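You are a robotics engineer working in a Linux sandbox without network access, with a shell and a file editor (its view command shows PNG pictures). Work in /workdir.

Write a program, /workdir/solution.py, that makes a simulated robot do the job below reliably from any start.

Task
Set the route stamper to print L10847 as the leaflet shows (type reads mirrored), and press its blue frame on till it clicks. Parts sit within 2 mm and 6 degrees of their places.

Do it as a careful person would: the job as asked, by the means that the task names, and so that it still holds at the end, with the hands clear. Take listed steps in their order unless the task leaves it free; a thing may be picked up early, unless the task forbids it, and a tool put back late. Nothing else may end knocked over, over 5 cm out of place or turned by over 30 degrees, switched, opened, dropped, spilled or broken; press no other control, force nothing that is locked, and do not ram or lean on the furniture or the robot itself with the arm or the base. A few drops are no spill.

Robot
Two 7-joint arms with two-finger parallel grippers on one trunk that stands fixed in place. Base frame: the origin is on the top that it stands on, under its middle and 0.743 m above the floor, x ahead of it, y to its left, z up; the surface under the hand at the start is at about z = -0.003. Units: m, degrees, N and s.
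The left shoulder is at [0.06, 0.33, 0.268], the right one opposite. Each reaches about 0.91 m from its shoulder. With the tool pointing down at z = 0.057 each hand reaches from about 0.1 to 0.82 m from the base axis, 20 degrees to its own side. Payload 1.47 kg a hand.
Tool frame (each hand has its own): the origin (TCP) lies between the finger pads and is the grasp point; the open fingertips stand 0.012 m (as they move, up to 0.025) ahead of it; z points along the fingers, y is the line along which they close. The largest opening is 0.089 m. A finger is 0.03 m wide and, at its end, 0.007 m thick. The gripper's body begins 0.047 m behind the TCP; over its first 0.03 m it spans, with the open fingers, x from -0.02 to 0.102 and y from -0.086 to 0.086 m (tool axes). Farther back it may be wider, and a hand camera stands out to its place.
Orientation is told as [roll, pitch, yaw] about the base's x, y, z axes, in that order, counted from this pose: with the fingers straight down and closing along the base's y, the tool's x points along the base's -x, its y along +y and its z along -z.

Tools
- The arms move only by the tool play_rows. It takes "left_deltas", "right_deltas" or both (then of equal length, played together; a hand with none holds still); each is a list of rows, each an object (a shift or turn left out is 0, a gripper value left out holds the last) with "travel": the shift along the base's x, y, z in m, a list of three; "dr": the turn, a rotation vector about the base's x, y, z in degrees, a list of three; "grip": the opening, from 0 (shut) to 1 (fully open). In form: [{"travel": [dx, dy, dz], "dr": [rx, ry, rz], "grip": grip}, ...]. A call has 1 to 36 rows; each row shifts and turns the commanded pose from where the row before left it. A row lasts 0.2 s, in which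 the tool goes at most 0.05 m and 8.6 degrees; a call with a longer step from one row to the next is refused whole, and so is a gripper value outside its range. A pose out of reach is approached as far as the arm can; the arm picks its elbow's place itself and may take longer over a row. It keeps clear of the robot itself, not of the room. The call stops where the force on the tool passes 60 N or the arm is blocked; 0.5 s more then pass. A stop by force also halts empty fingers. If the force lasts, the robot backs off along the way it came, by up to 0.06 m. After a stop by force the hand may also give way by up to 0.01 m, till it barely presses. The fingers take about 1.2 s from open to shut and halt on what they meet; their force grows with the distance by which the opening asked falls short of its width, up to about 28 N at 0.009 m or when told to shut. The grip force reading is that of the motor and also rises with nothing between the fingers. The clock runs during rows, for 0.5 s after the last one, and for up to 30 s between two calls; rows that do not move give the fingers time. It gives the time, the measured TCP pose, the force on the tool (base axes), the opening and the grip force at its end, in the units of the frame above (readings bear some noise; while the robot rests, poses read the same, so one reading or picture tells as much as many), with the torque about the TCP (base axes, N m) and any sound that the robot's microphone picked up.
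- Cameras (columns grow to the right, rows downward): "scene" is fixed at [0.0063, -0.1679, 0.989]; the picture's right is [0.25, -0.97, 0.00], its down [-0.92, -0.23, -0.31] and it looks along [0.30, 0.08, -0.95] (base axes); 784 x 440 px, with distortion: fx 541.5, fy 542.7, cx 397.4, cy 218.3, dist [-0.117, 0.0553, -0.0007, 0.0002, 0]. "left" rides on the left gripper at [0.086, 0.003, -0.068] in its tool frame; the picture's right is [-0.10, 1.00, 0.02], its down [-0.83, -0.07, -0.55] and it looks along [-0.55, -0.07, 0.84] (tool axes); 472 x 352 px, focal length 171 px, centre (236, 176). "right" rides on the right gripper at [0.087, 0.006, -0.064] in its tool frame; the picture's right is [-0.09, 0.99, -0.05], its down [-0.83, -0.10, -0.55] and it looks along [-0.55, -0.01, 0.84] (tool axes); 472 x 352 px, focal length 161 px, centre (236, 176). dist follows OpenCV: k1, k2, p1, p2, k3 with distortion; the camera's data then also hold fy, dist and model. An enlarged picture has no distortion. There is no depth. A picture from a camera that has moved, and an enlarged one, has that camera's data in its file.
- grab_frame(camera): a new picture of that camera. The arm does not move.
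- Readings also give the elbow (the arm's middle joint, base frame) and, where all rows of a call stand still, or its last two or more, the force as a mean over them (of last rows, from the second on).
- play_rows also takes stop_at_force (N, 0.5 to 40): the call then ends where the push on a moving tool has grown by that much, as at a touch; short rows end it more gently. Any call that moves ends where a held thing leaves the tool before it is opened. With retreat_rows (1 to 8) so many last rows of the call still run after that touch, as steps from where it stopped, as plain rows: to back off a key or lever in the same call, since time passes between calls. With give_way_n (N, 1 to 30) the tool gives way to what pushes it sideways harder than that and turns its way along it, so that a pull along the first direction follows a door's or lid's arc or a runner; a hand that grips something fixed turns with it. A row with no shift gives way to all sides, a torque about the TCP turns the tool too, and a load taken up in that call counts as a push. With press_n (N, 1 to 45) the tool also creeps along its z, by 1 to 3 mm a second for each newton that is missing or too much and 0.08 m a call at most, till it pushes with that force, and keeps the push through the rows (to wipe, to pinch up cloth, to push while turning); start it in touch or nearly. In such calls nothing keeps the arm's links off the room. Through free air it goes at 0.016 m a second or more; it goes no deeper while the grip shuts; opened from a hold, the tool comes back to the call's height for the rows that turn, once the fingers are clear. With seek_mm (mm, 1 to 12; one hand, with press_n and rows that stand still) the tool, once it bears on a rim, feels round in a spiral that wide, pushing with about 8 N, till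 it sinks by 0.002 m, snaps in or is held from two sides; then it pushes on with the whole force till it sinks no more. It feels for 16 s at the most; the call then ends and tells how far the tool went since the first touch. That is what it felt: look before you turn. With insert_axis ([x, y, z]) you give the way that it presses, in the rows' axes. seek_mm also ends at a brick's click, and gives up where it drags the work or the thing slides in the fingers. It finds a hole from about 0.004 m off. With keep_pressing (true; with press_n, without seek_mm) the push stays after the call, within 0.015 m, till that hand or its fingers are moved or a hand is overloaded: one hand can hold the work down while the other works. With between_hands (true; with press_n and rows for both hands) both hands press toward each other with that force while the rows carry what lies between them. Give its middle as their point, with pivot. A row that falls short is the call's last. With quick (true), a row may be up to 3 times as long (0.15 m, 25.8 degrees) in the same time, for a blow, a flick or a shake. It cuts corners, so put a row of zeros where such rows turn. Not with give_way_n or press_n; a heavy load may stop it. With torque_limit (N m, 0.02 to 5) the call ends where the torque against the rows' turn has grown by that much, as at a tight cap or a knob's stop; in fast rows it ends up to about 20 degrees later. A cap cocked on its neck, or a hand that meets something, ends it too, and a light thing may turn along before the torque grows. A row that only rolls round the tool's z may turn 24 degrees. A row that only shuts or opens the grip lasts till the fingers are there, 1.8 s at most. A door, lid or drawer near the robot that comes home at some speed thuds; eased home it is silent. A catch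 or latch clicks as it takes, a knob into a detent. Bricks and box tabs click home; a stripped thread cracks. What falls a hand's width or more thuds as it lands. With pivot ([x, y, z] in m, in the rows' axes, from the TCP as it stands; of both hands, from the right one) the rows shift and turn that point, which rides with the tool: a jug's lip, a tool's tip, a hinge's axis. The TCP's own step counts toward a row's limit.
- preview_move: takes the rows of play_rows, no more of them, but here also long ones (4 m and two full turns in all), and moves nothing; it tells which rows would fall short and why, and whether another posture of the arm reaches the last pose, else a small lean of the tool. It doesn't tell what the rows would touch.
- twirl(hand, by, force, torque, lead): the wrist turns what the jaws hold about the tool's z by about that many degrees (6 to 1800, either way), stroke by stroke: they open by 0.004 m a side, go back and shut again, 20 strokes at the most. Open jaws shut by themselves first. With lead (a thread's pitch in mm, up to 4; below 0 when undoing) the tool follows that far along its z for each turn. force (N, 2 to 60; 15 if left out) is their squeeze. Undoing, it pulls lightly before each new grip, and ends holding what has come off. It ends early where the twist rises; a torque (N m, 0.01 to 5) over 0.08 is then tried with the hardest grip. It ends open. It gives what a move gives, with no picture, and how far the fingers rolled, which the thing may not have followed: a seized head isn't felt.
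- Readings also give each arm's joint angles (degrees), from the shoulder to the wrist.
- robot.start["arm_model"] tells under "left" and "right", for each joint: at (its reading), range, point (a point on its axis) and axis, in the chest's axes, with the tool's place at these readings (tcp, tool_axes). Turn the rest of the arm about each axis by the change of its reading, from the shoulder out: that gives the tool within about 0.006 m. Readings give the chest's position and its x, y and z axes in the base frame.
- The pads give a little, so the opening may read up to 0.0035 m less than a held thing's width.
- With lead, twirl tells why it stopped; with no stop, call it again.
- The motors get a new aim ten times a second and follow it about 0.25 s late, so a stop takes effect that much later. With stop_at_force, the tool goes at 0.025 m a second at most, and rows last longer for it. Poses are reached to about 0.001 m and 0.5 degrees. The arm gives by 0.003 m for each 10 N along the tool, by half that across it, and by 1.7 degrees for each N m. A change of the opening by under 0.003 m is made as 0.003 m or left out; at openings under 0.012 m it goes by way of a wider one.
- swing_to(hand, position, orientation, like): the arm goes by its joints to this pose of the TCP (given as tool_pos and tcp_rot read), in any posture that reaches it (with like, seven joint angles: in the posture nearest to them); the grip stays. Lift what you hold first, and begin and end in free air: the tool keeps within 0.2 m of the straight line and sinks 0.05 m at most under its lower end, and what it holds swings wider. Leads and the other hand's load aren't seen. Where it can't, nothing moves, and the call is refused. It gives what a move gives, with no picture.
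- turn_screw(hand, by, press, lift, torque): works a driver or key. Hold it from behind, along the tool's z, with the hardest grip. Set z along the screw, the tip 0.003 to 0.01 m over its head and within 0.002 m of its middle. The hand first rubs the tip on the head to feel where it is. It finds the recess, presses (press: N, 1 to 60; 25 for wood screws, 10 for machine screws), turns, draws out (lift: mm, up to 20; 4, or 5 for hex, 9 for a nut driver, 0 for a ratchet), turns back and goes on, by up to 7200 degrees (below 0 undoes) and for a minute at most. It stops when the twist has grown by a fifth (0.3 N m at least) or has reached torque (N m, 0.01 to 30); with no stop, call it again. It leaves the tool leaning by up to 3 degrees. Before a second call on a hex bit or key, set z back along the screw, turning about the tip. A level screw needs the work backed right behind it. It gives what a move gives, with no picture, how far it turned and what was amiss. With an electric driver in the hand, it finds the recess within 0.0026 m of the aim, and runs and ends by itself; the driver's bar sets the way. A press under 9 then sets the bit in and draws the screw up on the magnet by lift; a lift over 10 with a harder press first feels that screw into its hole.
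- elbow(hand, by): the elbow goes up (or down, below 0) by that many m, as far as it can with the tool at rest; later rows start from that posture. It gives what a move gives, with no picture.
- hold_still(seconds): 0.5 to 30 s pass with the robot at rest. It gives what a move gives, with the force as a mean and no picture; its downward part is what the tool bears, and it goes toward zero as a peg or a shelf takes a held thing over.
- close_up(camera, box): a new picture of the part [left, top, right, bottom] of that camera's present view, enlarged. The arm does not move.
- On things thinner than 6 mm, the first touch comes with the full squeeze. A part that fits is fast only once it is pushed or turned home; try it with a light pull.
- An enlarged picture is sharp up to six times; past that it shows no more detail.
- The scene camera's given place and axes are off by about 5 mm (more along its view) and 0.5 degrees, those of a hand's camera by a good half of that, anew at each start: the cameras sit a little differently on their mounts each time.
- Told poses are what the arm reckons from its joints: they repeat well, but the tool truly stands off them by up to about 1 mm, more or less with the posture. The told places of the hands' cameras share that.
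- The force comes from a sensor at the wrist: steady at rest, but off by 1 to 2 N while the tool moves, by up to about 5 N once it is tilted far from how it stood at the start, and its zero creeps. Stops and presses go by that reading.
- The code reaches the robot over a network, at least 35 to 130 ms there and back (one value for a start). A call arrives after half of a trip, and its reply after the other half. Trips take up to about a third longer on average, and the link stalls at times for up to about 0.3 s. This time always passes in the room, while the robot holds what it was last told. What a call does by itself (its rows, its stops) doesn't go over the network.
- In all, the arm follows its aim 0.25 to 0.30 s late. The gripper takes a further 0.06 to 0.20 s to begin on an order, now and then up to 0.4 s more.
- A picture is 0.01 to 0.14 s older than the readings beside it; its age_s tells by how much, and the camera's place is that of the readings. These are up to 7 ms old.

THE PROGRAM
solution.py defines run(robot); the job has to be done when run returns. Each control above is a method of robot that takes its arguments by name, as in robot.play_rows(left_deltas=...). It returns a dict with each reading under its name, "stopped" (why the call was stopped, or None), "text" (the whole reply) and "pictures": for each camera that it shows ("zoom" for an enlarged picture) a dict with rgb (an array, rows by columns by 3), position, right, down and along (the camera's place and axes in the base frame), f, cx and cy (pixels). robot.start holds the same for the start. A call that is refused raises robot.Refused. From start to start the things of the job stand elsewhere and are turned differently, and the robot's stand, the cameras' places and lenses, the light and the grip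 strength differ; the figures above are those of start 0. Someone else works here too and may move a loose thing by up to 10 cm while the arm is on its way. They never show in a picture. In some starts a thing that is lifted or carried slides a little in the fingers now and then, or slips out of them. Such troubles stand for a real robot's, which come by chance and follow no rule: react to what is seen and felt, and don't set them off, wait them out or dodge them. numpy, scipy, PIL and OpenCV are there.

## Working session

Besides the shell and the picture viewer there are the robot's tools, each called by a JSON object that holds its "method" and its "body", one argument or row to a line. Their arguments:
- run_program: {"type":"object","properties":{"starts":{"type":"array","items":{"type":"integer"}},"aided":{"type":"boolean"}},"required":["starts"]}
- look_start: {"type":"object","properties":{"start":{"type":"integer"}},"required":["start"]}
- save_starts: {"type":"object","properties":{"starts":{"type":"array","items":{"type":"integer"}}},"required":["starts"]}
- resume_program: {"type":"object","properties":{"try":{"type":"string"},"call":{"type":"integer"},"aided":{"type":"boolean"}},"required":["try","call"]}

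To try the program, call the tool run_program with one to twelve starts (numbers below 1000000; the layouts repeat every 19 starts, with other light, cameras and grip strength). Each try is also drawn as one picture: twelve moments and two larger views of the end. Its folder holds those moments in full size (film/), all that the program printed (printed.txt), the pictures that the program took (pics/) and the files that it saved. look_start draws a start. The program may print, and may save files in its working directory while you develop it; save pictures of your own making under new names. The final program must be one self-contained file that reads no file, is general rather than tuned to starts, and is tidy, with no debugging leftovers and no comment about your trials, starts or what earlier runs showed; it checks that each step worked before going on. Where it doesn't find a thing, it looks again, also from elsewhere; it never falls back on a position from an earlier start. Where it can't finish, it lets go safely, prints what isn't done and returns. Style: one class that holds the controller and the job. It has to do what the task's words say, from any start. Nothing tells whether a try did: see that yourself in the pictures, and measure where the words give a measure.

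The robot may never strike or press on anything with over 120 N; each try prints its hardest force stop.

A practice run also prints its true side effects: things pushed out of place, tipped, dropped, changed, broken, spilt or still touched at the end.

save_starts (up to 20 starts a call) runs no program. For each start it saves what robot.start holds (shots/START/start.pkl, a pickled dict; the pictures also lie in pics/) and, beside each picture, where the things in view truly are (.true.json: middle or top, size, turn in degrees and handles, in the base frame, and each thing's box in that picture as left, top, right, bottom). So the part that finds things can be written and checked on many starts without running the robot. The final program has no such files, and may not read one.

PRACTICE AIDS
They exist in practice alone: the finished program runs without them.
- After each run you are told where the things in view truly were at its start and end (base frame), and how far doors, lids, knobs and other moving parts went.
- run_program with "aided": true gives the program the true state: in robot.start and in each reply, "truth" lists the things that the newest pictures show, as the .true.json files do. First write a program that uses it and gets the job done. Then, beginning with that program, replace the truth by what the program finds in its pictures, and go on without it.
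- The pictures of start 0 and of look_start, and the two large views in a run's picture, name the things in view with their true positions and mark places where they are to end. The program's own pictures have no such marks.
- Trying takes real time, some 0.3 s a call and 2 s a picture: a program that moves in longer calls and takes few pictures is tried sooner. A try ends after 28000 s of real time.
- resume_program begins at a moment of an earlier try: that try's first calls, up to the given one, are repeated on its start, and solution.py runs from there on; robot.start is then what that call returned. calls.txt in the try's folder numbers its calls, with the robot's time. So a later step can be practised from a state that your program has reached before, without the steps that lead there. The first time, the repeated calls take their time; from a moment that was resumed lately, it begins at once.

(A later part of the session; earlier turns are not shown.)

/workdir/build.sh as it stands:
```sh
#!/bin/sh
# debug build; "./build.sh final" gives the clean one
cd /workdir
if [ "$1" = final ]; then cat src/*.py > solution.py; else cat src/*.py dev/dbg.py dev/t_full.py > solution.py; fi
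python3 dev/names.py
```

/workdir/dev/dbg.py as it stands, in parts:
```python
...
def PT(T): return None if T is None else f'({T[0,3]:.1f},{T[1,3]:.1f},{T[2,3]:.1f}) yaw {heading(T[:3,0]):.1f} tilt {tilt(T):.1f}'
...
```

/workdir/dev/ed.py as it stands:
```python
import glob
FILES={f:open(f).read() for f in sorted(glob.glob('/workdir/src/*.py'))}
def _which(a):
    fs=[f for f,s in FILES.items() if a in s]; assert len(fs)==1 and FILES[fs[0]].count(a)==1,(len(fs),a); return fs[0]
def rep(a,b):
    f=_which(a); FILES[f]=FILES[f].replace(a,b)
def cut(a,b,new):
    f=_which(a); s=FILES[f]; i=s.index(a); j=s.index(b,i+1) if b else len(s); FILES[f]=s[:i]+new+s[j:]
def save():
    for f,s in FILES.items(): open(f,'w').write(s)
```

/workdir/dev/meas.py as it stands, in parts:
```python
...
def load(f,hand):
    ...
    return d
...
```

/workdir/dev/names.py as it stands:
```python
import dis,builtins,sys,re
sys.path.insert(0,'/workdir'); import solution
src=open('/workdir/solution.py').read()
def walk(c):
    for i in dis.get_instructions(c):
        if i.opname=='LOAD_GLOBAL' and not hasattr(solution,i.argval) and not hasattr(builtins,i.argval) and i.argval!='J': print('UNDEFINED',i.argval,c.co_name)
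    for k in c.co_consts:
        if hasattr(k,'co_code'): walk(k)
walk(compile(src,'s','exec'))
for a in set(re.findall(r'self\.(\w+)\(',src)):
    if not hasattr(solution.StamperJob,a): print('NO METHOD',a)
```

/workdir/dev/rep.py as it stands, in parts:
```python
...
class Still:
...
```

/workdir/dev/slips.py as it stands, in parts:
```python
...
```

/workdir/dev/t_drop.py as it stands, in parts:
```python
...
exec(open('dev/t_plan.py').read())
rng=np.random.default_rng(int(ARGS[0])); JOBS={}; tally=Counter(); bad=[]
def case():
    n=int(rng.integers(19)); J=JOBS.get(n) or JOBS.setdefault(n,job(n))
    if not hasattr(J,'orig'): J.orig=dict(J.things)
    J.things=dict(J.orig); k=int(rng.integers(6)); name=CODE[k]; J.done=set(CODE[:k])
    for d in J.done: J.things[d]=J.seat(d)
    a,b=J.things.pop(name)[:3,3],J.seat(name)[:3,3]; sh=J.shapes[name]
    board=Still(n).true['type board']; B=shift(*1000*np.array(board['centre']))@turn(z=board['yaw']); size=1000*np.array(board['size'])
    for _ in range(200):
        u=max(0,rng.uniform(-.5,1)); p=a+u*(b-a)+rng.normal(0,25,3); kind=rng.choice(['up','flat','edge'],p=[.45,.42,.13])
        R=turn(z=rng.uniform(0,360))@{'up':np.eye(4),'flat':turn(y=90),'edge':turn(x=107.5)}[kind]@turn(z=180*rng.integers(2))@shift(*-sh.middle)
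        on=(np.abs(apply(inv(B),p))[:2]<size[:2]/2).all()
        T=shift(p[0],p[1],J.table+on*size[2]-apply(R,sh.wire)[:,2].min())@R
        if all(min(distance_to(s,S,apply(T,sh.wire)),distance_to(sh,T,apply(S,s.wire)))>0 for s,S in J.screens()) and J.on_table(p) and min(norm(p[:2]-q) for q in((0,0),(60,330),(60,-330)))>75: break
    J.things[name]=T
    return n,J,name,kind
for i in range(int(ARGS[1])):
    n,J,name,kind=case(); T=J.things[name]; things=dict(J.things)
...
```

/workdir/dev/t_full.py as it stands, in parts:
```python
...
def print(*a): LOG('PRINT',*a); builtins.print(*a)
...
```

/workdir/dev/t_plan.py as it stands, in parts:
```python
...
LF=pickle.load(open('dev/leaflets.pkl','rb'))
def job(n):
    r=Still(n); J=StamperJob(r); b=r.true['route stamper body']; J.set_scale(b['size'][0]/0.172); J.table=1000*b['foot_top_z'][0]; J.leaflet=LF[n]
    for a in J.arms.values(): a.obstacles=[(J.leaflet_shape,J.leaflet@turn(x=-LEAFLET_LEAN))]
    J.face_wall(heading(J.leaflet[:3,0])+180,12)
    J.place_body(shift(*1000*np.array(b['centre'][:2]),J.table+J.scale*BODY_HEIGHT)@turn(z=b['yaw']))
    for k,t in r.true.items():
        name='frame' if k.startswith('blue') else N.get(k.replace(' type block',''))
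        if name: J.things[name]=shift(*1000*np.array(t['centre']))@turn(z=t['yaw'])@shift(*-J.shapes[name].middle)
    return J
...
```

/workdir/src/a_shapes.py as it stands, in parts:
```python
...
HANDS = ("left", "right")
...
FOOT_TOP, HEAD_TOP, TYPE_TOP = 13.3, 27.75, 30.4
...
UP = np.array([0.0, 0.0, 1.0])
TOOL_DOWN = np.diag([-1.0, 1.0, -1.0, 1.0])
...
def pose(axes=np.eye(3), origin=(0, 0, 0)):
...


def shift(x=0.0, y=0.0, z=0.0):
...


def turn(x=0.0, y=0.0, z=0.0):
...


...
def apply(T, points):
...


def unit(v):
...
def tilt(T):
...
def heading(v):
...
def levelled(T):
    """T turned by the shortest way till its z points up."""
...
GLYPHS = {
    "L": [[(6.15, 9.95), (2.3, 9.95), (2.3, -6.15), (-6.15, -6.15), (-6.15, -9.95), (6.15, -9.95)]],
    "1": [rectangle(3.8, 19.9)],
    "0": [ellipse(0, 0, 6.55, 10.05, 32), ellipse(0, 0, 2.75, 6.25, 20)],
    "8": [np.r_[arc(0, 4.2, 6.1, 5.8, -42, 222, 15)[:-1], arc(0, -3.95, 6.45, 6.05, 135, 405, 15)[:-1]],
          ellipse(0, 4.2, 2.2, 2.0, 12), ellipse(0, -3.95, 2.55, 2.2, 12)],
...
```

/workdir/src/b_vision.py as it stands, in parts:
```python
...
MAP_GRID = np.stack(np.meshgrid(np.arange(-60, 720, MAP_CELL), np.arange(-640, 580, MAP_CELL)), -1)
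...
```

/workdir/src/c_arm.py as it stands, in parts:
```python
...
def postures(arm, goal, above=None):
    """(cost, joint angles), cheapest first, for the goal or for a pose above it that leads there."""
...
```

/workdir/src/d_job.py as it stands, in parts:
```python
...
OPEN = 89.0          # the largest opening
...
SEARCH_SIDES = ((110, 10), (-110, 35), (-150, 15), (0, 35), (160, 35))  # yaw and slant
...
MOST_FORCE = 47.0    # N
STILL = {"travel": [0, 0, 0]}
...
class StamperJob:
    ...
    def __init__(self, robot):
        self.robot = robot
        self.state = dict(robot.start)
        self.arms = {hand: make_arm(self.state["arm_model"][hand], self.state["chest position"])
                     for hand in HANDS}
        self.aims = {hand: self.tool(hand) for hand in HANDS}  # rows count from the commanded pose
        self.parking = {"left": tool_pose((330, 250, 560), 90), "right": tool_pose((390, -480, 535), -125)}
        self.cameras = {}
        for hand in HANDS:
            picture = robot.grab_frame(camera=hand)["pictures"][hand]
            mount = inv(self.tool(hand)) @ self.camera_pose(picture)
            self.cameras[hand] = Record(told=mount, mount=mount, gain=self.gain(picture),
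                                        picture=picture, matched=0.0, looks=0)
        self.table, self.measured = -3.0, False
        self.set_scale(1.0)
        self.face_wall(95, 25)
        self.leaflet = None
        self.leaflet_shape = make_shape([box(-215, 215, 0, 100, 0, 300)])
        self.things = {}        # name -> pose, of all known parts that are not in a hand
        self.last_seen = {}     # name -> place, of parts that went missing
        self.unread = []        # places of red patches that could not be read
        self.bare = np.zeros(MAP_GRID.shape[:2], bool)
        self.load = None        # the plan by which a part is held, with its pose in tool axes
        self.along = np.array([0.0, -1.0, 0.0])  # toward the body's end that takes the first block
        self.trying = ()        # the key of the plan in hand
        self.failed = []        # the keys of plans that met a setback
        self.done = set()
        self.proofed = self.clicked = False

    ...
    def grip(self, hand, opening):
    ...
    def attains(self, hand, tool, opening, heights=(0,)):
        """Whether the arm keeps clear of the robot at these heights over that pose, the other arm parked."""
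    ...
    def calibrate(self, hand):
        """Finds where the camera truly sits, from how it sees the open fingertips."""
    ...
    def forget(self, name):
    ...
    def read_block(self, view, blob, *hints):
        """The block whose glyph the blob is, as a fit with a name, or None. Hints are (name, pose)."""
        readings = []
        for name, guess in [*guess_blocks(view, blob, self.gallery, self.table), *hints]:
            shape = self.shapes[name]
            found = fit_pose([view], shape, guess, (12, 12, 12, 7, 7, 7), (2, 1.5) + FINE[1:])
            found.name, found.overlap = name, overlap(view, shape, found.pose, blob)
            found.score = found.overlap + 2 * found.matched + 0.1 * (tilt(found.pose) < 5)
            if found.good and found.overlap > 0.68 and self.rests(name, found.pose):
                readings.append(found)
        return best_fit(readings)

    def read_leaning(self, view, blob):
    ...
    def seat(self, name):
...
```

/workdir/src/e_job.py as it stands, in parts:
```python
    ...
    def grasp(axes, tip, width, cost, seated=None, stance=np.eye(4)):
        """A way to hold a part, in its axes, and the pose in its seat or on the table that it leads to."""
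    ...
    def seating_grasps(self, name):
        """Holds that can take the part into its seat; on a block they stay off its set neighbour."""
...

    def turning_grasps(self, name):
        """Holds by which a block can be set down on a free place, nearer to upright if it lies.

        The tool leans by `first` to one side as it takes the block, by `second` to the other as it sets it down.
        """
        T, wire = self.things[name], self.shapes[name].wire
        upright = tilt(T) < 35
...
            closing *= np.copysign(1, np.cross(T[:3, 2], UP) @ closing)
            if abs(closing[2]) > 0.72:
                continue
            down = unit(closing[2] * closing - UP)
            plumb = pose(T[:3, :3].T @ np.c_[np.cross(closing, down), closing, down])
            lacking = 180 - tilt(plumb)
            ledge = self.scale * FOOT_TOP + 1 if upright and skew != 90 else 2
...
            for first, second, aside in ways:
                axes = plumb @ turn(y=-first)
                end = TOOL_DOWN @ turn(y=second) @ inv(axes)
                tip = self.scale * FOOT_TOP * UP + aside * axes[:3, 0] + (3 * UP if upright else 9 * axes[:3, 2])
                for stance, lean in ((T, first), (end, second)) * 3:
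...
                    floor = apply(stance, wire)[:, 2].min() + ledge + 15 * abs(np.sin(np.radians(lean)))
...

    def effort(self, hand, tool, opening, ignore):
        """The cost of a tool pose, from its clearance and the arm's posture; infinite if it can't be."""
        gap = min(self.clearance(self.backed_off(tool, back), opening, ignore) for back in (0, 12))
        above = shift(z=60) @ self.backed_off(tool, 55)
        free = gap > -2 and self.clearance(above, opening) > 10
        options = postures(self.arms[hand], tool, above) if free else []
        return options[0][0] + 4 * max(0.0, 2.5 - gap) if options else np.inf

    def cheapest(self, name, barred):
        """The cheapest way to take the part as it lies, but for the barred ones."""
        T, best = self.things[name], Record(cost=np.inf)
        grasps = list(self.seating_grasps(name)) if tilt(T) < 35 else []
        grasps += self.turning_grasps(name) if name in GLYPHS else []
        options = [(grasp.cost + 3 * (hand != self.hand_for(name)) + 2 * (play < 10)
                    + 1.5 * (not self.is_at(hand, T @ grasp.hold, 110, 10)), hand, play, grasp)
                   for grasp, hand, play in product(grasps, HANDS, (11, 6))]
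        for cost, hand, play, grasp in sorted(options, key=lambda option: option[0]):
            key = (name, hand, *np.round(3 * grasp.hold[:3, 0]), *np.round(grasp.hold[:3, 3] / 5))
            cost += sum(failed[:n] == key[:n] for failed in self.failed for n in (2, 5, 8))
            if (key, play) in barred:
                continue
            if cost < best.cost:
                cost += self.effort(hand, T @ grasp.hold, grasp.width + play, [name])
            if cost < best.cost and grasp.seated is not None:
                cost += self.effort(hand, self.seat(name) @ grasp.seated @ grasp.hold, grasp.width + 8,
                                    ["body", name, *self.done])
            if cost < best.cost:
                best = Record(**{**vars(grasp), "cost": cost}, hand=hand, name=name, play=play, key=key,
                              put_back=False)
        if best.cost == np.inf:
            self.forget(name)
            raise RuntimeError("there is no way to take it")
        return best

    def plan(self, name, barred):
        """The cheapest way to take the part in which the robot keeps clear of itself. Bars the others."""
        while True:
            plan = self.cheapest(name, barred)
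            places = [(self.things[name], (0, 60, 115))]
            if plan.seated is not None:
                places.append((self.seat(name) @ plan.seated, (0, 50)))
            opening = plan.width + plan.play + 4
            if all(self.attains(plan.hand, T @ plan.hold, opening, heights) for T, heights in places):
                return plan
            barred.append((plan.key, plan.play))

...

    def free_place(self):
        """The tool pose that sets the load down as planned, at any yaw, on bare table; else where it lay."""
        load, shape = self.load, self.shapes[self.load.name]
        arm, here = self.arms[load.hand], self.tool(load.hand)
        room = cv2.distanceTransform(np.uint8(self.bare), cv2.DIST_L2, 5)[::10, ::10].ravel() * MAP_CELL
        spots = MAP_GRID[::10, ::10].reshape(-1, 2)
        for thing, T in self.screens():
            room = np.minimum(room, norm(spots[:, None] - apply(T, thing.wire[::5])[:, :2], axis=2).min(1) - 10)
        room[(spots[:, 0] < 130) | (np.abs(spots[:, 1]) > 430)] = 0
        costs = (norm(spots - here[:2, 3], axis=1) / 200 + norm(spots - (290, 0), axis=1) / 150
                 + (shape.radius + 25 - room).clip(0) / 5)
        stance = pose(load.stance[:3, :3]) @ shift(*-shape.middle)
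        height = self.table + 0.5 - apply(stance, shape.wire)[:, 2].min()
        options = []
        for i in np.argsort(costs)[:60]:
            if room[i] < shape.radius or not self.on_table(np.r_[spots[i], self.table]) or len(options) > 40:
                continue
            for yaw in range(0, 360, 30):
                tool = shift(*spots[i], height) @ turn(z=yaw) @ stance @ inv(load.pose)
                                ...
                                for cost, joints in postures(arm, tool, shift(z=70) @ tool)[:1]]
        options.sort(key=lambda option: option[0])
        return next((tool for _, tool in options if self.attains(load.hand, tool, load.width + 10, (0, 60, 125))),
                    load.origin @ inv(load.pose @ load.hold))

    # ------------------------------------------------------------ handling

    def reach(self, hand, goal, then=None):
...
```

```bash
cd /workdir && cp -r src /tmp/src_bak && python3 - <<'E'
exec(open('/workdir/dev/ed.py').read())
cut('''        T, wire = self.things[name], self.shapes[name].wire
        upright = tilt(T) < 35
''','''    def effort(''','''        T, wire = self.things[name], self.shapes[name].wire
        upright = tilt(T) < 35
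        sides = np.eye(3)[[1, 0] if upright else [np.abs(T[2, :2]).argmin(), 2]]
        for (skew, extra), flip in product(((0, 0), (90, 1), (45, 3), (-45, 3)), (1, -1)):  # by faces or by corners
            across = turn(z=skew)[:2, 0] @ sides
            closing = T[:3, :3] @ across
            closing *= np.copysign(1, np.cross(T[:3, 2], UP) @ closing)
            if abs(closing[2]) > 0.72:
                continue
            down = unit(closing[2] * closing - UP)
            plumb = pose(T[:3, :3].T @ np.c_[np.cross(closing, down), closing, down])
            lacking = 180 - tilt(plumb)
            ledge = self.scale * FOOT_TOP + 1 if upright and skew != 90 else 2
            span = wire[wire[:, 2] >= upright * ledge] @ across
            ways = [(upright * lacking - second, second, aside) for second, aside in flip * np.array(SHIFTING_HOLDS)]
            if not upright and skew == 0:
                ways += [(min(first, lacking), np.clip(lacking - first, 0, second), 0)
                         for first, second in RIGHTING_HOLDS if flip > 0 or first > second]
            for first, second, aside in ways:
                axes = plumb @ turn(y=-first)
                end = TOOL_DOWN @ turn(y=second) @ inv(axes)
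                tip = self.scale * FOOT_TOP * UP + aside * axes[:3, 0] + (3 * UP if upright else 9 * axes[:3, 2])
                for stance, lean in ((T, first), (end, second)) * 3:
                    tip += ((span.min() + span.max()) / 2 - tip @ across) * across
                    floor = apply(stance, wire)[:, 2].min() + ledge + 15 * abs(np.sin(np.radians(lean)))
                    tip += max(0.0, floor - apply(stance, tip)[2]) * stance[2, :3]
                righting = not upright and first + second > 0
                cost = 8 + extra + min(tilt(end), 90) / 12 + (0 if righting else abs(second) / 30 + abs(aside) / 20)
                yield self.grasp(axes @ turn(z=90 - 90 * flip), tip, np.ptp(span), cost, stance=end)

''')
rep('''MOST_FORCE = 47.0''','''SHIFTING_HOLDS = ((0, 0), (0, 7), (0, -7), (0, 13), (0, -13), (25, 9), (42, 4), (42, 11), (42, 16),
                  (55, 6), (55, 13), (55, 18))  # the tool's lean, and how far off the middle it holds a block
RIGHTING_HOLDS = ((55, 28), (45, 28), (28, 55), (20, 55), (12, 55))  # its leans in taking and in setting down
MOST_FORCE = 47.0''')
save()
E
./build.sh
cat > /tmp/t.py <<'E'
import sys
ARGS=sys.argv[1:]; __name__='x'
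exec(open('dev/t_plan.py').read())
for n,name,things,done in pickle.load(open(f'/tmp/bad{ARGS[0]}.pkl','rb')):
    J=job(n); J.things=dict(things); J.done=done; t0=time.time(); T=things[name]
    try: p=J.cheapest(name,[]); r=f'{p.hand} cost {p.cost:.1f} w {p.width:.1f} lean {180-tilt(T@p.hold):.0f} play {p.play}'
    except RuntimeError: r='NO '+PT(T)
    print(n,name,r,round(time.time()-t0,1),'s')
E
(python3 /tmp/t.py 1 > /tmp/d1.txt & python3 /tmp/t.py 2 > /tmp/d2.txt; wait); cat /tmp/d1.txt /tmp/d2.txt
```

```text
0 0 left cost 19.1 w 30.9 lean 0 play 11 0.4 s
15 8 left cost 18.6 w 30.6 lean 0 play 11 0.3 s
7 L left cost 18.1 w 31.3 lean 0 play 11 0.2 s
3 8 NO (468.4,63.8,6.3) yaw -48.6 tilt 90.0 1.2 s
7 1 left cost 18.1 w 31.3 lean 0 play 11 0.3 s
16 8 left cost 20.4 w 42.7 lean 0 play 11 0.8 s
16 8 left cost 18.6 w 32.0 lean 0 play 11 0.2 s
13 0 left cost 18.5 w 29.2 lean 17 play 11 0.4 s
9 0 left cost 18.4 w 29.7 lean 0 play 11 0.3 s
16 L left cost 18.5 w 32.0 lean 18 play 11 0.3 s
11 7 left cost 18.0 w 32.0 lean 0 play 11 0.3 s
15 7 left cost 18.2 w 30.6 lean 18 play 11 0.3 s
3 7 left cost 18.1 w 29.9 lean 0 play 11 0.2 s
18 8 left cost 19.8 w 28.1 lean 25 play 11 0.8 s
6 L right cost 27.3 w 37.5 lean 42 play 6 1.7 s
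5 7 left cost 18.9 w 29.9 lean 0 play 11 0.2 s
11 0 left cost 18.0 w 32.0 lean 0 play 11 0.3 s
12 8 left cost 18.4 w 31.5 lean 0 play 11 0.4 s
5 7 left cost 18.1 w 29.9 lean 0 play 11 0.4 s
14 L left cost 17.8 w 35.4 lean 0 play 11 0.4 s
12 4 left cost 18.0 w 31.5 lean 0 play 11 0.4 s
8 1 NO (492.2,169.0,-9.0) yaw 35.3 tilt 0.0 1.1 s
12 7 left cost 18.1 w 31.5 lean 0 play 11 0.4 s
4 7 NO (470.7,56.4,-0.2) yaw -25.4 tilt 90.0 1.4 s
17 L left cost 17.7 w 19.4 lean 0 play 11 0.3 s
17 1 left cost 18.6 w 31.1 lean 17 play 11 0.3 s
2 L left cost 18.0 w 29.5 lean 0 play 11 0.3 s
4 1 left cost 18.1 w 28.3 lean 0 play 11 0.2 s
8 0 left cost 18.2 w 32.2 lean 18 play 11 0.4 s
8 4 left cost 22.0 w 32.2 lean 42 play 11 0.8 s
17 1 left cost 18.7 w 31.1 lean 0 play 11 0.3 s
1 0 left cost 18.2 w 32.7 lean 0 play 11 0.3 s
```

```bash
cd /workdir && python3 - <<'E'
s=open('dev/t_drop.py').read()
s=s[:s.index("for i in range(int(ARGS[1])):")]+'''StamperJob.attains=lambda *a,**k:True
def settle(J,name,T):
    sh=J.shapes[name]; c=apply(T,sh.middle)
    if tilt(T)<34: R=levelled(T)
    else:
        k=np.abs(T[2,:2]).argmax(); h=heading(T[:3,2])
        if k==1 and tilt(T)<50: R=levelled(T)
        else: R=turn(z=h)@turn(y=90 if k==0 else 107.5)@turn(z=90*k)
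    R=pose(R[:3,:3])@shift(*-sh.middle)
    return shift(c[0],c[1],J.table-apply(R,sh.wire)[:,2].min())@R
for i in range(int(ARGS[1])):
    n,J,name,kind=case(); things=dict(J.things)
    if kind=='up': continue
    J.bare=(MAP_GRID[...,0]>60)&(MAP_GRID[...,0]<620)&(np.abs(MAP_GRID[...,1])<430)
    for k,t in Still(n).true.items():
        if k in('type board','frame rest'):
            q=(MAP_GRID-1000*np.array(t['centre'][:2]))@turn(z=t['yaw'])[:2,:2]; J.bare&=~(np.abs(q)<500*np.array(t['size'][:2])+5).all(-1)
    steps=[]
    try:
        while len(steps)<6:
            T=J.things[name]; p=J.cheapest(name,[]); steps.append(f'{PT(T)} {p.hand[0]}{p.cost:.0f}')
            if p.seated is not None: break
            J.things.pop(name); p.pose=inv(p.hold); p.origin=T@p.hold; J.load=p; keep=dict(J.state)
            tool=shift(z=65)@p.origin
            J.state[p.hand+'_tool_pos']=tool[:3,3]/1000; J.state[p.hand+'_joint angles']=np.degrees(postures(J.arms[p.hand],p.origin)[0][1])
            tool=J.free_place(); J.load=None; J.state=keep; J.things[name]=settle(J,name,tool@p.pose)
    except RuntimeError: steps+=[PT(T)]+['NO']*6
    tally[min(len(steps),7)]+=1
    if len(steps)>3: print(i,n,name,kind,' > '.join(steps[:7]),flush=True)
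print(sorted(tally.items()))
'''
open('dev/t_chain.py','w').write(s)
E
(timeout 560 python3 dev/t_chain.py 1 160 > /tmp/d1.txt & timeout 560 python3 dev/t_chain.py 2 160 > /tmp/d2.txt; wait); cat /tmp/d1.txt /tmp/d2.txt | sed 's/\.[0-9]\([,) ]\)/\1/g; s/ yaw / y/g; s/ tilt / t/g'
```

```text
26 3 8 flat (468,63,6) y-48 t90 > NO > NO > NO > NO > NO > NO
31 12 8 edge (243,140,26) y61 t107 l18 > (142,33,18) y30 t107 l17 > (142,33,18) y30 t107 l17 > (142,33,18) y30 t107 l17 > (142,33,18) y30 t107 l17 > (142,33,18) y30 t107 l17
52 7 7 flat (230,-99,7) y-51 t90 l17 > (232,-86,7) y-60 t90 l17 > (232,-86,7) y-60 t90 l17 > (232,-86,7) y-60 t90 l17 > (232,-86,7) y-60 t90 l17 > (232,-86,7) y-60 t90 l17
69 9 0 flat (273,37,16) y118 t90 l18 > (377,-17,8) y30 t90 l17 > (377,-17,8) y30 t90 l17 > (377,-17,8) y30 t90 l17 > (377,-17,8) y30 t90 l17 > (377,-17,8) y30 t90 l17
103 3 7 flat (310,162,14) y-9 t90 l18 > (227,27,6) y-30 t90 l17 > (227,27,6) y-30 t90 l17 > (227,27,6) y-30 t90 l17 > (227,27,6) y-30 t90 l17 > (227,27,6) y-30 t90 l17
105 3 L flat (368,14,6) y-20 t90 l18 > (405,20,6) y0 t90 l17 > (405,20,6) y0 t90 l17 > (405,20,6) y0 t90 l17 > (405,20,6) y0 t90 l17 > (405,20,6) y0 t90 l17
109 12 4 flat (288,-21,7) y64 t90 l20 > (142,3,7) y-60 t90 l17 > (142,3,7) y-60 t90 l17 > (142,3,7) y-60 t90 l17 > (142,3,7) y-60 t90 l17 > (142,3,7) y-60 t90 l17
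114 18 8 flat (208,148,12) y22 t90 l20 > (315,-40,4) y0 t90 l17 > (315,-40,4) y0 t90 l17 > (315,-40,4) y0 t90 l17 > (315,-40,4) y0 t90 l17 > (315,-40,4) y0 t90 l17
128 1 0 flat (186,-34,9) y-97 t90 l17 > (345,-108,9) y30 t90 l17 > (345,-108,9) y30 t90 l17 > (345,-108,9) y30 t90 l17 > (345,-108,9) y30 t90 l17 > (345,-108,9) y30 t90 l17
158 11 0 flat (402,-128,10) y-64 t90 l18 > (292,-26,10) y-60 t90 l17 > (292,-26,10) y-60 t90 l17 > (292,-26,10) y-60 t90 l17 > (292,-26,10) y-60 t90 l17 > (292,-26,10) y-60 t90 l17
[(2, 48), (3, 30), (6, 9), (7, 1)]
15 8 1 edge (421,142,12) y88 t107 l17 > (374,110,12) y90 t107 l17 > (374,110,12) y90 t107 l17 > (374,110,12) y90 t107 l17 > (374,110,12) y90 t107 l17 > (374,110,12) y90 t107 l17
16 12 8 flat (296,-29,7) y102 t90 l18 > (136,-2,7) y-30 t90 l17 > (136,-2,7) y-30 t90 l17 > (136,-2,7) y-30 t90 l17 > (136,-2,7) y-30 t90 l17 > (136,-2,7) y-30 t90 l17
24 8 1 edge (443,195,12) y39 t107 l18 > (382,123,12) y30 t107 l17 > (382,123,12) y30 t107 l17 > (382,123,12) y30 t107 l17 > (382,123,12) y30 t107 l17 > (382,123,12) y30 t107 l17
50 12 4 flat (308,77,15) y-117 t90 l18 > (163,27,7) y-150 t90 l17 > (163,27,7) y-150 t90 l17 > (163,27,7) y-150 t90 l17 > (163,27,7) y-150 t90 l17 > (163,27,7) y-150 t90 l17
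61 2 1 flat (251,8,1) y-138 t90 l10 > (480,140,-8) y-150 t0 l12 > (480,140,-8) y-150 t0 l12 > (480,140,-8) y-150 t0 l12 > (480,140,-8) y-150 t0 l12 > (480,140,-8) y-150 t0 l12
84 4 7 flat (470,56,-0) y-25 t90 > NO > NO > NO > NO > NO > NO
93 10 7 flat (205,69,5) y76 t90 l17 > (202,33,5) y-60 t90 l17 > (202,33,5) y-60 t90 l17 > (202,33,5) y-60 t90 l17 > (202,33,5) y-60 t90 l17 > (202,33,5) y-60 t90 l17
144 11 4 flat (316,29,10) y-18 t90 l18 > (286,-32,10) y-30 t90 l17 > (286,-32,10) y-30 t90 l17 > (286,-32,10) y-30 t90 l17 > (286,-32,10) y-30 t90 l17 > (286,-32,10) y-30 t90 l17
[(2, 55), (3, 26), (6, 7), (7, 1)]
```

```bash
cd /workdir && python3 - <<'E'
exec(open('/workdir/dev/ed.py').read())
rep('def turning_grasps(self, name):','def turning_grasps(self, name, T):')
rep('''        T, wire = self.things[name], self.shapes[name].wire
        upright = tilt(T) < 35
''','''        wire, upright = self.shapes[name].wire, tilt(T) < 35
''')
rep('''    def cheapest(self, name, barred):
        """The cheapest way to take the part as it lies, but for the barred ones."""
        T, best = self.things[name], Record(cost=np.inf)
        grasps = list(self.seating_grasps(name)) if tilt(T) < 35 else []
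        grasps += self.turning_grasps(name) if name in GLYPHS else []
''','''    def cheapest(self, name, T, barred=(), shifting=True):
        """The cheapest way to take the part from that pose. Without shifting, it has to seat or right the part."""
        best = Record(cost=np.inf)
        grasps = list(self.seating_grasps(name)) if tilt(T) < 35 else []
        if name in GLYPHS:
            grasps += [grasp for grasp in self.turning_grasps(name, T) if shifting or tilt(grasp.stance) < tilt(T) - 30]
''')
rep('if cost < best.cost and grasp.seated is not None:','if cost < best.cost and grasp.seated is not None and "body" in self.things:')
rep('''        if best.cost == np.inf:
            self.forget(name)
            raise RuntimeError("there is no way to take it")
        return best
''','''        return best
''')
rep('''            plan = self.cheapest(name, barred)
''','''            plan = self.cheapest(name, self.things[name], barred)
            if plan.cost == np.inf:
                self.forget(name)
                raise RuntimeError("there is no way to take it")
''')
rep('''        options.sort(key=lambda option: option[0])
        return next((tool for''','''        options.sort(key=lambda option: option[0] + min(25, self.next_cost(option[1] @ load.pose)))
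        return next((tool for''')
rep('''    def free_place(self):
''','''    def next_cost(self, T):
        """What it costs to go on with the load once it is let go at that pose."""
        return self.cheapest(self.load.name, levelled(T) if tilt(T) < 45 else T, shifting=False).cost

    def free_place(self):
''')
save()
for f in ('dev/t_plan.py','dev/t_chain.py','dev/t_drop.py'):
    s=open(f).read().replace('J.cheapest(name,[])','J.plan(name,[])')
    if 'StamperJob.attains' not in s and f=='dev/t_plan.py': s=s.replace("def job(n):","StamperJob.attains=lambda *a,**k:True\ndef job(n):")
    s=s.replace("tool=J.free_place();","t0=time.time(); tool=J.free_place(); TT.append(time.time()-t0);").replace("print(sorted(tally.items()))\n","print(sorted(tally.items()),np.percentile(TT,[50,90,100]))\n").replace("JOBS={};","JOBS={}; TT=[];")
    open(f,'w').write(s)
E
./build.sh
(timeout 570 python3 dev/t_chain.py 1 130 > /tmp/d1.txt & timeout 570 python3 dev/t_chain.py 2 130 > /tmp/d2.txt; wait); cat /tmp/d1.txt /tmp/d2.txt | sed 's/\.[0-9]\([,) ]\)/\1/g; s/ yaw / y/g; s/ tilt / t/g'
```

```text
26 3 8 flat (468,63,6) y-48 t90 > NO > NO > NO > NO > NO > NO
84 4 7 flat (470,56,-0) y-25 t90 > NO > NO > NO > NO > NO > NO
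```

```bash
cd /workdir && python3 - <<'E'
exec(open('/workdir/dev/ed.py').read())
cut('''        options.sort(key=lambda option: option[0] + min(25,''','''
    # ------------------------------------------------------------ handling''','''        options.sort(key=lambda option: option[0])
        for choosy, (_, tool) in product((True, False), options):
            fine = not choosy or self.leads_on(tool @ load.pose)
            if fine and self.attains(load.hand, tool, load.width + 10, (0, 60, 125)):
                return tool
        return load.origin @ inv(load.pose @ load.hold)
''')
cut('''    def next_cost(''','''    def free_place(''','''    def leads_on(self, T):
        """Whether the load, once it is let go at that pose, is easily righted or taken to its seat."""
        return self.cheapest(self.load.name, levelled(T) if tilt(T) < 45 else T, shifting=False).cost < 14.5

''')
save()
E
./build.sh
(timeout 400 python3 dev/t_chain.py 1 115 > /tmp/d1.txt & timeout 400 python3 dev/t_chain.py 2 100 > /tmp/d2.txt; wait); cat /tmp/d1.txt /tmp/d2.txt | sed 's/\.[0-9]\([,) ]\)/\1/g; s/ yaw / y/g; s/ tilt / t/g'
```

```text
26 3 8 flat (468,63,6) y-48 t90 > NO > NO > NO > NO > NO > NO
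[(2, 41), (3, 31), (7, 1)] [1.39471078 2.23903699 2.96878982]
84 4 7 flat (470,56,-0) y-25 t90 > NO > NO > NO > NO > NO > NO
[(2, 35), (3, 22), (7, 1)] [1.466681   2.38607483 2.87420678]
```

```bash
cd /workdir && python3 - <<'E'
import glob,re,numpy as np
for d in sorted(glob.glob('runs/0[23]*')):
    try: L=open(d+'/log.txt').read().split('\n')
    except: continue
    for i,l in enumerate(L):
        m=re.match(r'TRUTH moved (.*) \[(.*)\] \[(.*)\]',l)
        if m:
            a,b=[np.array(x.split(),float) for x in m.groups()[1:]]
            ctx='\n'.join(L[max(0,i-25):i+8])
            if np.linalg.norm(a-b)>25 and 'free_place' not in ctx and 'slipped' not in ctx and 'left the too' not in ctx: print(d[5:],m[1],a,b,round(np.linalg.norm(a-b)))
E
```

```text
029_start18 figure seven type block [151.  72.  18.] [199.  92.  18.] 52
030_start100 letter l type block [390.  -9.   7.] [347. -76.   7.] 80
030_start103 figure one type block [453. 224.  16.] [441. 252.  16.] 30
030_start107 figure four type block [286.  34.  22.] [244.  42.  22.] 43
031_start108 letter l type block [418. 202.  13.] [429. 230.  13.] 30
031_start112 yellow guide bar [ 355. -201. -256.] [ 351. -254. -256.] 53
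031_start112 yellow guide bar [ 351. -254. -256.] [ 355. -201. -256.] 53
031_start112 yellow guide bar [ 355. -201. -256.] [ 351. -254. -256.] 53
031_start112 yellow guide bar [ 351. -254. -256.] [ 355. -201. -256.] 53
031_start112 yellow guide bar [ 355. -201. -256.] [ 351. -254. -256.] 53
031_start112 yellow guide bar [ 351. -254. -256.] [ 355. -201. -256.] 53
031_start112 yellow guide bar [ 355. -201. -256.] [ 351. -254. -256.] 53
031_start112 yellow guide bar [ 351. -254. -256.] [ 355. -201. -256.] 53
031_start112 yellow guide bar [ 355. -201. -256.] [ 351. -254. -256.] 53
031_start112 yellow guide bar [ 351. -254. -256.] [ 355. -201. -256.] 53
031_start112 yellow guide bar [ 355. -201. -256.] [ 351. -254. -256.] 53
031_start112 yellow guide bar [ 351. -254. -256.] [ 355. -201. -256.] 53
031_start112 yellow guide bar [ 355. -201. -256.] [ 351. -254. -256.] 53
031_start112 yellow guide bar [ 351. -254. -256.] [ 355. -201. -256.] 53
031_start112 yellow guide bar [ 355. -201. -256.] [ 351. -254. -256.] 53
031_start112 yellow guide bar [ 351. -254. -256.] [ 355. -201. -256.] 53
031_start112 yellow guide bar [ 355. -201. -256.] [ 351. -254. -256.] 53
031_start112 yellow guide bar [ 351. -254. -256.] [ 355. -201. -256.] 53
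031_start112 yellow guide bar [ 355. -201. -256.] [ 351. -254. -256.] 53
031_start112 yellow guide bar [ 351. -254. -256.] [ 355. -201. -256.] 53
031_start112 yellow guide bar [ 355. -201. -256.] [ 351. -254. -256.] 53
031_start112 yellow guide bar [ 351. -254. -256.] [ 355. -201. -256.] 53
031_start112 yellow guide bar [ 355. -201. -256.] [ 351. -254. -256.] 53
031_start112 yellow guide bar [ 351. -254. -256.] [ 355. -201. -256.] 53
031_start112 yellow guide bar [ 355. -201. -256.] [ 351. -254. -256.] 53
031_start112 yellow guide bar [ 351. -254. -256.] [ 355. -201. -256.] 53
031_start112 yellow guide bar [ 355. -201. -256.] [ 351. -254. -256.] 53
031_start112 yellow guide bar [ 351. -254. -256.] [ 355. -201. -256.] 53
031_start112 yellow guide bar [ 355. -201. -256.] [ 351. -254. -256.] 53
031_start112 yellow guide bar [ 351. -254. -256.] [ 355. -201. -256.] 53
031_start112 yellow guide bar [ 355. -201. -256.] [ 351. -254. -256.] 53
031_start112 yellow guide bar [ 351. -254. -256.] [ 355. -201. -256.] 53
031_start112 yellow guide bar [ 355. -201. -256.] [ 351. -254. -256.] 53
031_start112 yellow guide bar [ 351. -254. -256.] [ 355. -201. -256.] 53
031_start112 yellow guide bar [ 355. -201. -256.] [ 351. -254. -256.] 53
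031_start112 yellow guide bar [ 351. -254. -256.] [ 355. -201. -256.] 53
031_start112 yellow guide bar [ 355. -201. -256.] [ 351. -254. -256.] 53
031_start112 yellow guide bar [ 351. -254. -256.] [ 355. -201. -256.] 53
031_start112 yellow guide bar [ 355. -201. -256.] [ 351. -254. -256.] 53
031_start112 yellow guide bar [ 351. -254. -256.] [ 355. -201. -256.] 53
031_start112 yellow guide bar [ 355. -201. -256.] [ 351. -254. -256.] 53
031_start112 yellow guide bar [ 351. -254. -256.] [ 355. -201. -256.] 53
031_start112 yellow guide bar [ 355. -201. -256.] [ 351. -254. -256.] 53
031_start112 yellow guide bar [ 351. -254. -256.] [ 355. -201. -256.] 53
031_start112 yellow guide bar [ 355. -201. -256.] [ 351. -254. -256.] 53
031_start112 yellow guide bar [ 351. -254. -256.] [ 355. -201. -256.] 53
031_start112 yellow guide bar [ 355. -201. -256.] [ 351. -254. -256.] 53
031_start112 yellow guide bar [ 351. -254. -256.] [ 355. -201. -256.] 53
031_start112 yellow guide bar [ 355. -201. -256.] [ 351. -254. -256.] 53
031_start112 yellow guide bar [ 351. -254. -256.] [ 355. -201. -256.] 53
031_start112 yellow guide bar [ 355. -201. -256.] [ 351. -254. -256.] 53
031_start112 yellow guide bar [ 351. -254. -256.] [ 355. -201. -256.] 53
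031_start112 yellow guide bar [ 355. -201. -256.] [ 351. -254. -256.] 53
031_start112 yellow guide bar [ 351. -254. -256.] [ 355. -201. -256.] 53
031_start112 yellow guide bar [ 355. -201. -256.] [ 351. -254. -256.] 53
031_start112 yellow guide bar [ 351. -254. -256.] [ 355. -201. -256.] 53
031_start112 yellow guide bar [ 355. -201. -256.] [ 351. -254. -256.] 53
031_start112 yellow guide bar [ 351. -254. -256.] [ 355. -201. -256.] 53
031_start112 yellow guide bar [ 355. -201. -256.] [ 351. -254. -256.] 53
031_start112 yellow guide bar [ 351. -254. -256.] [ 355. -201. -256.] 53
031_start112 yellow guide bar [ 355. -201. -256.] [ 351. -254. -256.] 53
031_start112 yellow guide bar [ 351. -254. -256.] [ 355. -201. -256.] 53
031_start112 yellow guide bar [ 355. -201. -256.] [ 351. -254. -256.] 53
031_start112 yellow guide bar [ 351. -254. -256.] [ 355. -201. -256.] 53
031_start112 yellow guide bar [ 355. -201. -256.] [ 351. -254. -256.] 53
031_start112 yellow guide bar [ 351. -254. -256.] [ 355. -201. -256.] 53
031_start112 yellow guide bar [ 355. -201. -256.] [ 351. -254. -256.] 53
031_start112 yellow guide bar [ 351. -254. -256.] [ 355. -201. -256.] 53
031_start112 yellow guide bar [ 355. -201. -256.] [ 351. -254. -256.] 53
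031_start112 yellow guide bar [ 351. -254. -256.] [ 355. -201. -256.] 53
031_start112 yellow guide bar [ 355. -201. -256.] [ 351. -254. -256.] 53
031_start112 yellow guide bar [ 351. -254. -256.] [ 355. -201. -256.] 53
031_start112 yellow guide bar [ 355. -201. -256.] [ 351. -254. -256.] 53
031_start112 yellow guide bar [ 351. -254. -256.] [ 355. -201. -256.] 53
031_start112 yellow guide bar [ 355. -201. -256.] [ 351. -254. -256.] 53
031_start112 yellow guide bar [ 351. -254. -256.] [ 355. -201. -256.] 53
031_start112 yellow guide bar [ 355. -201. -256.] [ 351. -254. -256.] 53
031_start112 yellow guide bar [ 351. -254. -256.] [ 355. -201. -256.] 53
031_start112 yellow guide bar [ 355. -201. -256.] [ 351. -254. -256.] 53
031_start112 yellow guide bar [ 351. -254. -256.] [ 355. -201. -256.] 53
031_start112 yellow guide bar [ 355. -201. -256.] [ 351. -254. -256.] 53
031_start112 yellow guide bar [ 351. -254. -256.] [ 355. -201. -256.] 53
031_start112 yellow guide bar [ 355. -201. -256.] [ 351. -254. -256.] 53
031_start112 yellow guide bar [ 351. -254. -256.] [ 355. -201. -256.] 53
031_start112 yellow guide bar [ 355. -201. -256.] [ 351. -254. -256.] 53
031_start112 yellow guide bar [ 351. -254. -256.] [ 355. -201. -256.] 53
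031_start112 yellow guide bar [ 355. -201. -256.] [ 351. -254. -256.] 53
031_start112 yellow guide bar [ 351. -254. -256.] [ 355. -201. -256.] 53
031_start112 yellow guide bar [ 355. -201. -256.] [ 351. -254. -256.] 53
031_start112 yellow guide bar [ 351. -254. -256.] [ 355. -201. -256.] 53
031_start112 yellow guide bar [ 355. -201. -256.] [ 351. -254. -256.] 53
031_start112 yellow guide bar [ 351. -254. -256.] [ 355. -201. -256.] 53
031_start112 yellow guide bar [ 355. -201. -256.] [ 351. -254. -256.] 53
031_start112 yellow guide bar [ 351. -254. -256.] [ 355. -201. -256.] 53
031_start112 yellow guide bar [ 355. -201. -256.] [ 351. -254. -256.] 53
031_start112 yellow guide bar [ 351. -254. -256.] [ 355. -201. -256.] 53
031_start112 yellow guide bar [ 355. -201. -256.] [ 351. -254. -256.] 53
031_start112 yellow guide bar [ 351. -254. -256.] [ 355. -201. -256.] 53
031_start112 yellow guide bar [ 355. -201. -256.] [ 351. -254. -256.] 53
031_start112 yellow guide bar [ 351. -254. -256.] [ 355. -201. -256.] 53
031_start112 yellow guide bar [ 355. -201. -256.] [ 351. -254. -256.] 53
031_start112 yellow guide bar [ 351. -254. -256.] [ 355. -201. -256.] 53
031_start112 yellow guide bar [ 355. -201. -256.] [ 351. -254. -256.] 53
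031_start112 yellow guide bar [ 351. -254. -256.] [ 355. -201. -256.] 53
031_start112 yellow guide bar [ 355. -201. -256.] [ 351. -254. -256.] 53
031_start112 figure eight type block [226. 146.   6.] [174. 209.   6.] 82
031_start113 figure eight type block [189. 183.  18.] [254. 169.  18.] 66
033_start101 figure zero type block [91. 99. 12.] [ 33. 168.  12.] 90
033_start131 figure zero type block [293.  32.  19.] [285.  61.  19.] 30
035_start128 figure zero type block [361. 176.  19.] [376.  87.  19.] 90
```

```bash
cd /workdir
python3 - <<'E'
s=open('dev/t_drop.py').read()
s=s.replace("u=max(0,rng.uniform(-.5,1)); p=a+u*(b-a)+rng.normal(0,25,3); kind=rng.choice(['up','flat','edge'],p=[.45,.42,.13])","p=a+rng.uniform(30,100)*turn(z=rng.uniform(0,360))[:3,0]; kind='flat' if name=='8' and n in(5,11,17) else 'up'")
open('dev/t_moved.py','w').write(s)
E
(timeout 400 python3 dev/t_moved.py 3 300 > /tmp/d1.txt & timeout 400 python3 dev/t_moved.py 4 300 > /tmp/d2.txt; wait); cat /tmp/d1.txt /tmp/d2.txt | head -40
```

```text
7 6 8 up (241.9,400.9,-3.0) yaw 126.3 tilt 0.0 [(106, '4'), (132, '7'), (159, '3')]
156 6 4 up (254.6,352.7,-3.0) yaw 114.3 tilt 0.0 [(99, '7'), (112, '3'), (187, '6')]
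171 3 8 up (462.4,81.1,-3.0) yaw 57.8 tilt 0.0 [(97, '3'), (102, 'body'), (114, '6')]
172 2 8 up (410.8,6.4,-8.0) yaw -169.0 tilt 0.0 [(56, '3'), (105, '6'), (140, '7')]
[(('flat', 'ok'), 3), (('up', 'NO'), 4), (('up', 'ok'), 293)]
1 11 1 up (497.3,134.6,0.0) yaw -46.2 tilt 0.0 [(40, '3'), (74, '8'), (90, '7')]
21 2 8 up (413.9,-70.8,-8.0) yaw -52.6 tilt 0.0 [(133, '3'), (138, 'body'), (140, '6')]
46 11 1 up (494.1,33.5,0.0) yaw 11.9 tilt 0.0 [(77, '3'), (101, 'body'), (114, '6')]
47 13 L up (475.0,138.5,-9.0) yaw 21.8 tilt 0.0 [(103, '8'), (111, '3'), (118, '6')]
54 10 8 up (476.9,99.3,-4.0) yaw 118.8 tilt 0.0 [(53, '3'), (85, '6'), (106, '4')]
63 9 L up (434.4,122.3,-1.0) yaw -164.2 tilt 0.0 [(37, '3'), (78, '1'), (109, '0')]
78 6 8 up (134.8,294.6,-3.0) yaw -161.6 tilt 0.0 [(24, '7'), (73, '4'), (107, 'H')]
79 6 8 up (300.8,268.5,-3.0) yaw 132.0 tilt 0.0 [(29, '4'), (34, '3'), (90, '7')]
114 6 1 up (43.7,250.6,-3.0) yaw -160.3 tilt 0.0 [(102, '7'), (102, 'H'), (130, '0')]
[(('flat', 'ok'), 9), (('up', 'NO'), 9), (('up', 'ok'), 282)]
```

{"method": "run_program", "body": {
  "starts": [190007,190025],
  "aided": true
}}

```text
start 190007: the program ran to its end; ended at 316 s after 376 calls; force stops 0; side effects: none; picture: runs/037_start190007/film.png
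truly, at the start (base frame, m): route stamper body middle [0.249, -0.206, 0.021], turned 171.0 degrees; figure four type block middle [0.297, 0.145, 0.021], turned 95.0 degrees; figure zero type block middle [0.375, 0.088, 0.021], turned 175.0 degrees; figure seven type block middle [0.272, -0.045, 0.018], turned -25.0 degrees; figure one type block middle [0.398, 0.122, 0.021], turned 152.0 degrees; letter l type block middle [0.447, 0.073, 0.021], turned -10.0 degrees; figure eight type block middle [0.27, 0.019, 0.021], turned -64.0 degrees; blue locking frame middle [0.21, -0.401, 0.018], turned 83.0 degrees; route stamper leaflet middle [0.516, -0.252, 0.131], turned -105.0 degrees; figure six type block middle [0.342, -0.007, 0.021], turned -104.0 degrees; figure three type block middle [0.426, 0.035, 0.021], turned -101.0 degrees; letter h type block middle [0.279, 0.063, 0.021], turned -101.0 degrees; type board middle [0.352, 0.049, 0.002], turned -101.0 degrees; frame rest middle [0.195, -0.423, 0.006], turned -96.0 degrees
truly, at the end (base frame, m): route stamper body middle [0.25, -0.205, 0.021], turned 172.0 degrees; figure four type block middle [0.215, -0.199, 0.039], turned -8.0 degrees; figure zero type block middle [0.261, -0.206, 0.039], turned -8.0 degrees; figure seven type block middle [0.192, -0.196, 0.039], turned -8.0 degrees; figure one type block middle [0.284, -0.21, 0.039], turned -8.0 degrees; letter l type block middle [0.307, -0.213, 0.039], turned -8.0 degrees; figure eight type block middle [0.238, -0.202, 0.039], turned -8.0 degrees; blue locking frame middle [0.25, -0.205, 0.042], turned 172.0 degrees; figure six type block middle [0.342, -0.007, 0.021], turned -104.0 degrees; route stamper leaflet middle [0.516, -0.252, 0.131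], turned -105.0 degrees; frame rest middle [0.195, -0.423, 0.006], turned -96.0 degrees; letter h type block middle [0.279, 0.063, 0.021], turned -101.0 degrees; type board middle [0.352, 0.049, 0.002], turned -101.0 degrees; figure three type block middle [0.426, 0.035, 0.021], turned -101.0 degrees
Setback with block 1: it is not where it was seen.
The stamper is set to print L10847 and its frame has clicked on.

start 190025: the program ran to its end; ended at 750 s after 603 calls; force stops 0; side effects: none; picture: runs/037_start190025/film.png
truly, at the start (base frame, m): route stamper body middle [0.285, -0.046, 0.018], turned 82.0 degrees; figure four type block middle [0.236, 0.263, 0.02], turned -59.0 degrees; figure zero type block middle [0.091, 0.099, 0.012], turned 127.0 degrees; figure seven type block middle [0.176, 0.254, 0.02], turned 54.0 degrees; letter l type block middle [0.108, 0.236, 0.02], turned -86.0 degrees; figure eight type block middle [0.216, 0.31, 0.012], turned 63.0 degrees; blue locking frame middle [0.371, -0.258, 0.014], turned 66.0 degrees; route stamper leaflet middle [0.445, 0.195, 0.13], turned -62.0 degrees; figure six type block middle [0.221, 0.138, 0.02], turned -68.0 degrees; figure three type block middle [0.259, 0.215, 0.02], turned -65.0 degrees; type board middle [0.198, 0.186, 0.002], turned -65.0 degrees; letter h type block middle [0.138, 0.157, 0.02], turned -65.0 degrees; frame rest middle [0.389, -0.257, 0.006], turned -46.0 degrees
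truly, at the end (base frame, m): route stamper body middle [0.284, -0.046, 0.018], turned 82.0 degrees; figure four type block middle [0.288, -0.016, 0.034], turned -98.0 degrees; figure zero type block middle [0.282, -0.057, 0.034], turned 82.0 degrees; figure seven type block middle [0.291, 0.005, 0.034], turned -98.0 degrees; figure one type block middle [0.28, -0.077, 0.034], turned -98.0 degrees; letter l type block middle [0.277, -0.098, 0.034], turned -98.0 degrees; figure eight type block middle [0.285, -0.036, 0.034], turned -98.0 degrees; blue locking frame middle [0.284, -0.046, 0.037], turned 82.0 degrees; figure six type block middle [0.221, 0.137, 0.02], turned -68.0 degrees; frame rest middle [0.389, -0.257, 0.006], turned -46.0 degrees; route stamper leaflet middle [0.445, 0.195, 0.13], turned -62.0 degrees; letter h type block middle [0.138, 0.157, 0.02], turned -65.0 degrees; type board middle [0.198, 0.186, 0.002], turned -65.0 degrees; figure three type block middle [0.259, 0.215, 0.02], turned -65.0 degrees
Setback with block L: it is not where it was seen.
Setback with block 7: it slipped out of the fingers.
The stamper is set to print L10847 and its frame has clicked on.
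```

```bash
cd /workdir && python3 - <<'E'
exec(open('/workdir/dev/ed.py').read())
rep('''        for hand in HANDS:
            self.calibrate(hand)
''','''        for hand in HANDS:
            self.grip(hand, OPEN)
            self.calibrate(hand)
''')
save()
E
./build.sh; cat > /tmp/t.py <<'E'
import sys
__name__='x'
exec(open('dev/t_plan.py').read())
for k in (3,4):
  for n,name,things,done in pickle.load(open(f'/tmp/bad{k}.pkl','rb')):
    print(n,name,apply(inv(LF[n]),things[name][:3,3]).round()[:2],end='; ')
E
python3 /tmp/t.py; sed -n '158,165p' runs/036_start190007/calls.txt | cut -c1-100
```

```text
6 8 [-273.   21.]; 6 4 [-225.    9.]; 3 8 [-73.   6.]; 2 8 [-133.   -1.]; 11 1 [-183.    9.]; 2 8 [-57.  10.]; 11 1 [-81.   4.]; 13 L [-23.   2.]; 10 8 [-150.   -3.]; 9 L [-158.    8.]; 6 8 [-232. -124.]; 6 8 [-129.    8.]; 6 1 [-238. -225.]; 158 133.9 s close_up
159 135.9 s play_rows
160 137.4 s play_rows
161 138.8 s hold_still
162 138.9 s preview_move
163 140.0 s play_rows
164 141.6 s swing_to
165 141.6 s grab_frame
```

{"method": "resume_program", "body": {
  "try": "036_start190007",
  "call": 164,
  "aided": true
}}

```text
start 190007: the program ran to its end; ended at 567 s after 492 calls; force stops 0; side effects: none; picture: runs/038_start190007/film.png
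truly, at the start (base frame, m): route stamper body middle [0.249, -0.206, 0.021], turned 171.0 degrees; figure four type block middle [0.297, 0.145, 0.021], turned 95.0 degrees; figure zero type block middle [0.375, 0.088, 0.021], turned 175.0 degrees; figure seven type block middle [0.272, -0.045, 0.018], turned -25.0 degrees; figure one type block middle [0.398, 0.122, 0.021], turned 152.0 degrees; letter l type block middle [0.447, 0.073, 0.021], turned -10.0 degrees; figure eight type block middle [0.27, 0.019, 0.021], turned -64.0 degrees; blue locking frame middle [0.21, -0.401, 0.018], turned 83.0 degrees; route stamper leaflet middle [0.516, -0.252, 0.131], turned -105.0 degrees; figure six type block middle [0.342, -0.007, 0.021], turned -104.0 degrees; figure three type block middle [0.426, 0.035, 0.021], turned -101.0 degrees; letter h type block middle [0.279, 0.063, 0.021], turned -101.0 degrees; type board middle [0.352, 0.049, 0.002], turned -101.0 degrees; frame rest middle [0.195, -0.423, 0.006], turned -96.0 degrees
truly, at the end (base frame, m): route stamper body middle [0.248, -0.204, 0.021], turned 172.0 degrees; figure four type block middle [0.213, -0.199, 0.039], turned -8.0 degrees; figure zero type block middle [0.259, -0.206, 0.039], turned -8.0 degrees; figure seven type block middle [0.191, -0.196, 0.039], turned -8.0 degrees; figure one type block middle [0.282, -0.21, 0.039], turned -8.0 degrees; letter l type block middle [0.305, -0.213, 0.039], turned -8.0 degrees; figure eight type block middle [0.236, -0.203, 0.039], turned -9.0 degrees; blue locking frame middle [0.248, -0.204, 0.042], turned 172.0 degrees; figure six type block middle [0.342, -0.007, 0.021], turned -104.0 degrees; route stamper leaflet middle [0.516, -0.252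, 0.131], turned -105.0 degrees; frame rest middle [0.195, -0.423, 0.006], turned -96.0 degrees; letter h type block middle [0.279, 0.063, 0.021], turned -101.0 degrees; type board middle [0.352, 0.049, 0.002], turned -101.0 degrees; figure three type block middle [0.426, 0.035, 0.021], turned -101.0 degrees
Setback with block L: it is not where it was seen.
The stamper is set to print L10847 and its frame has clicked on.
```

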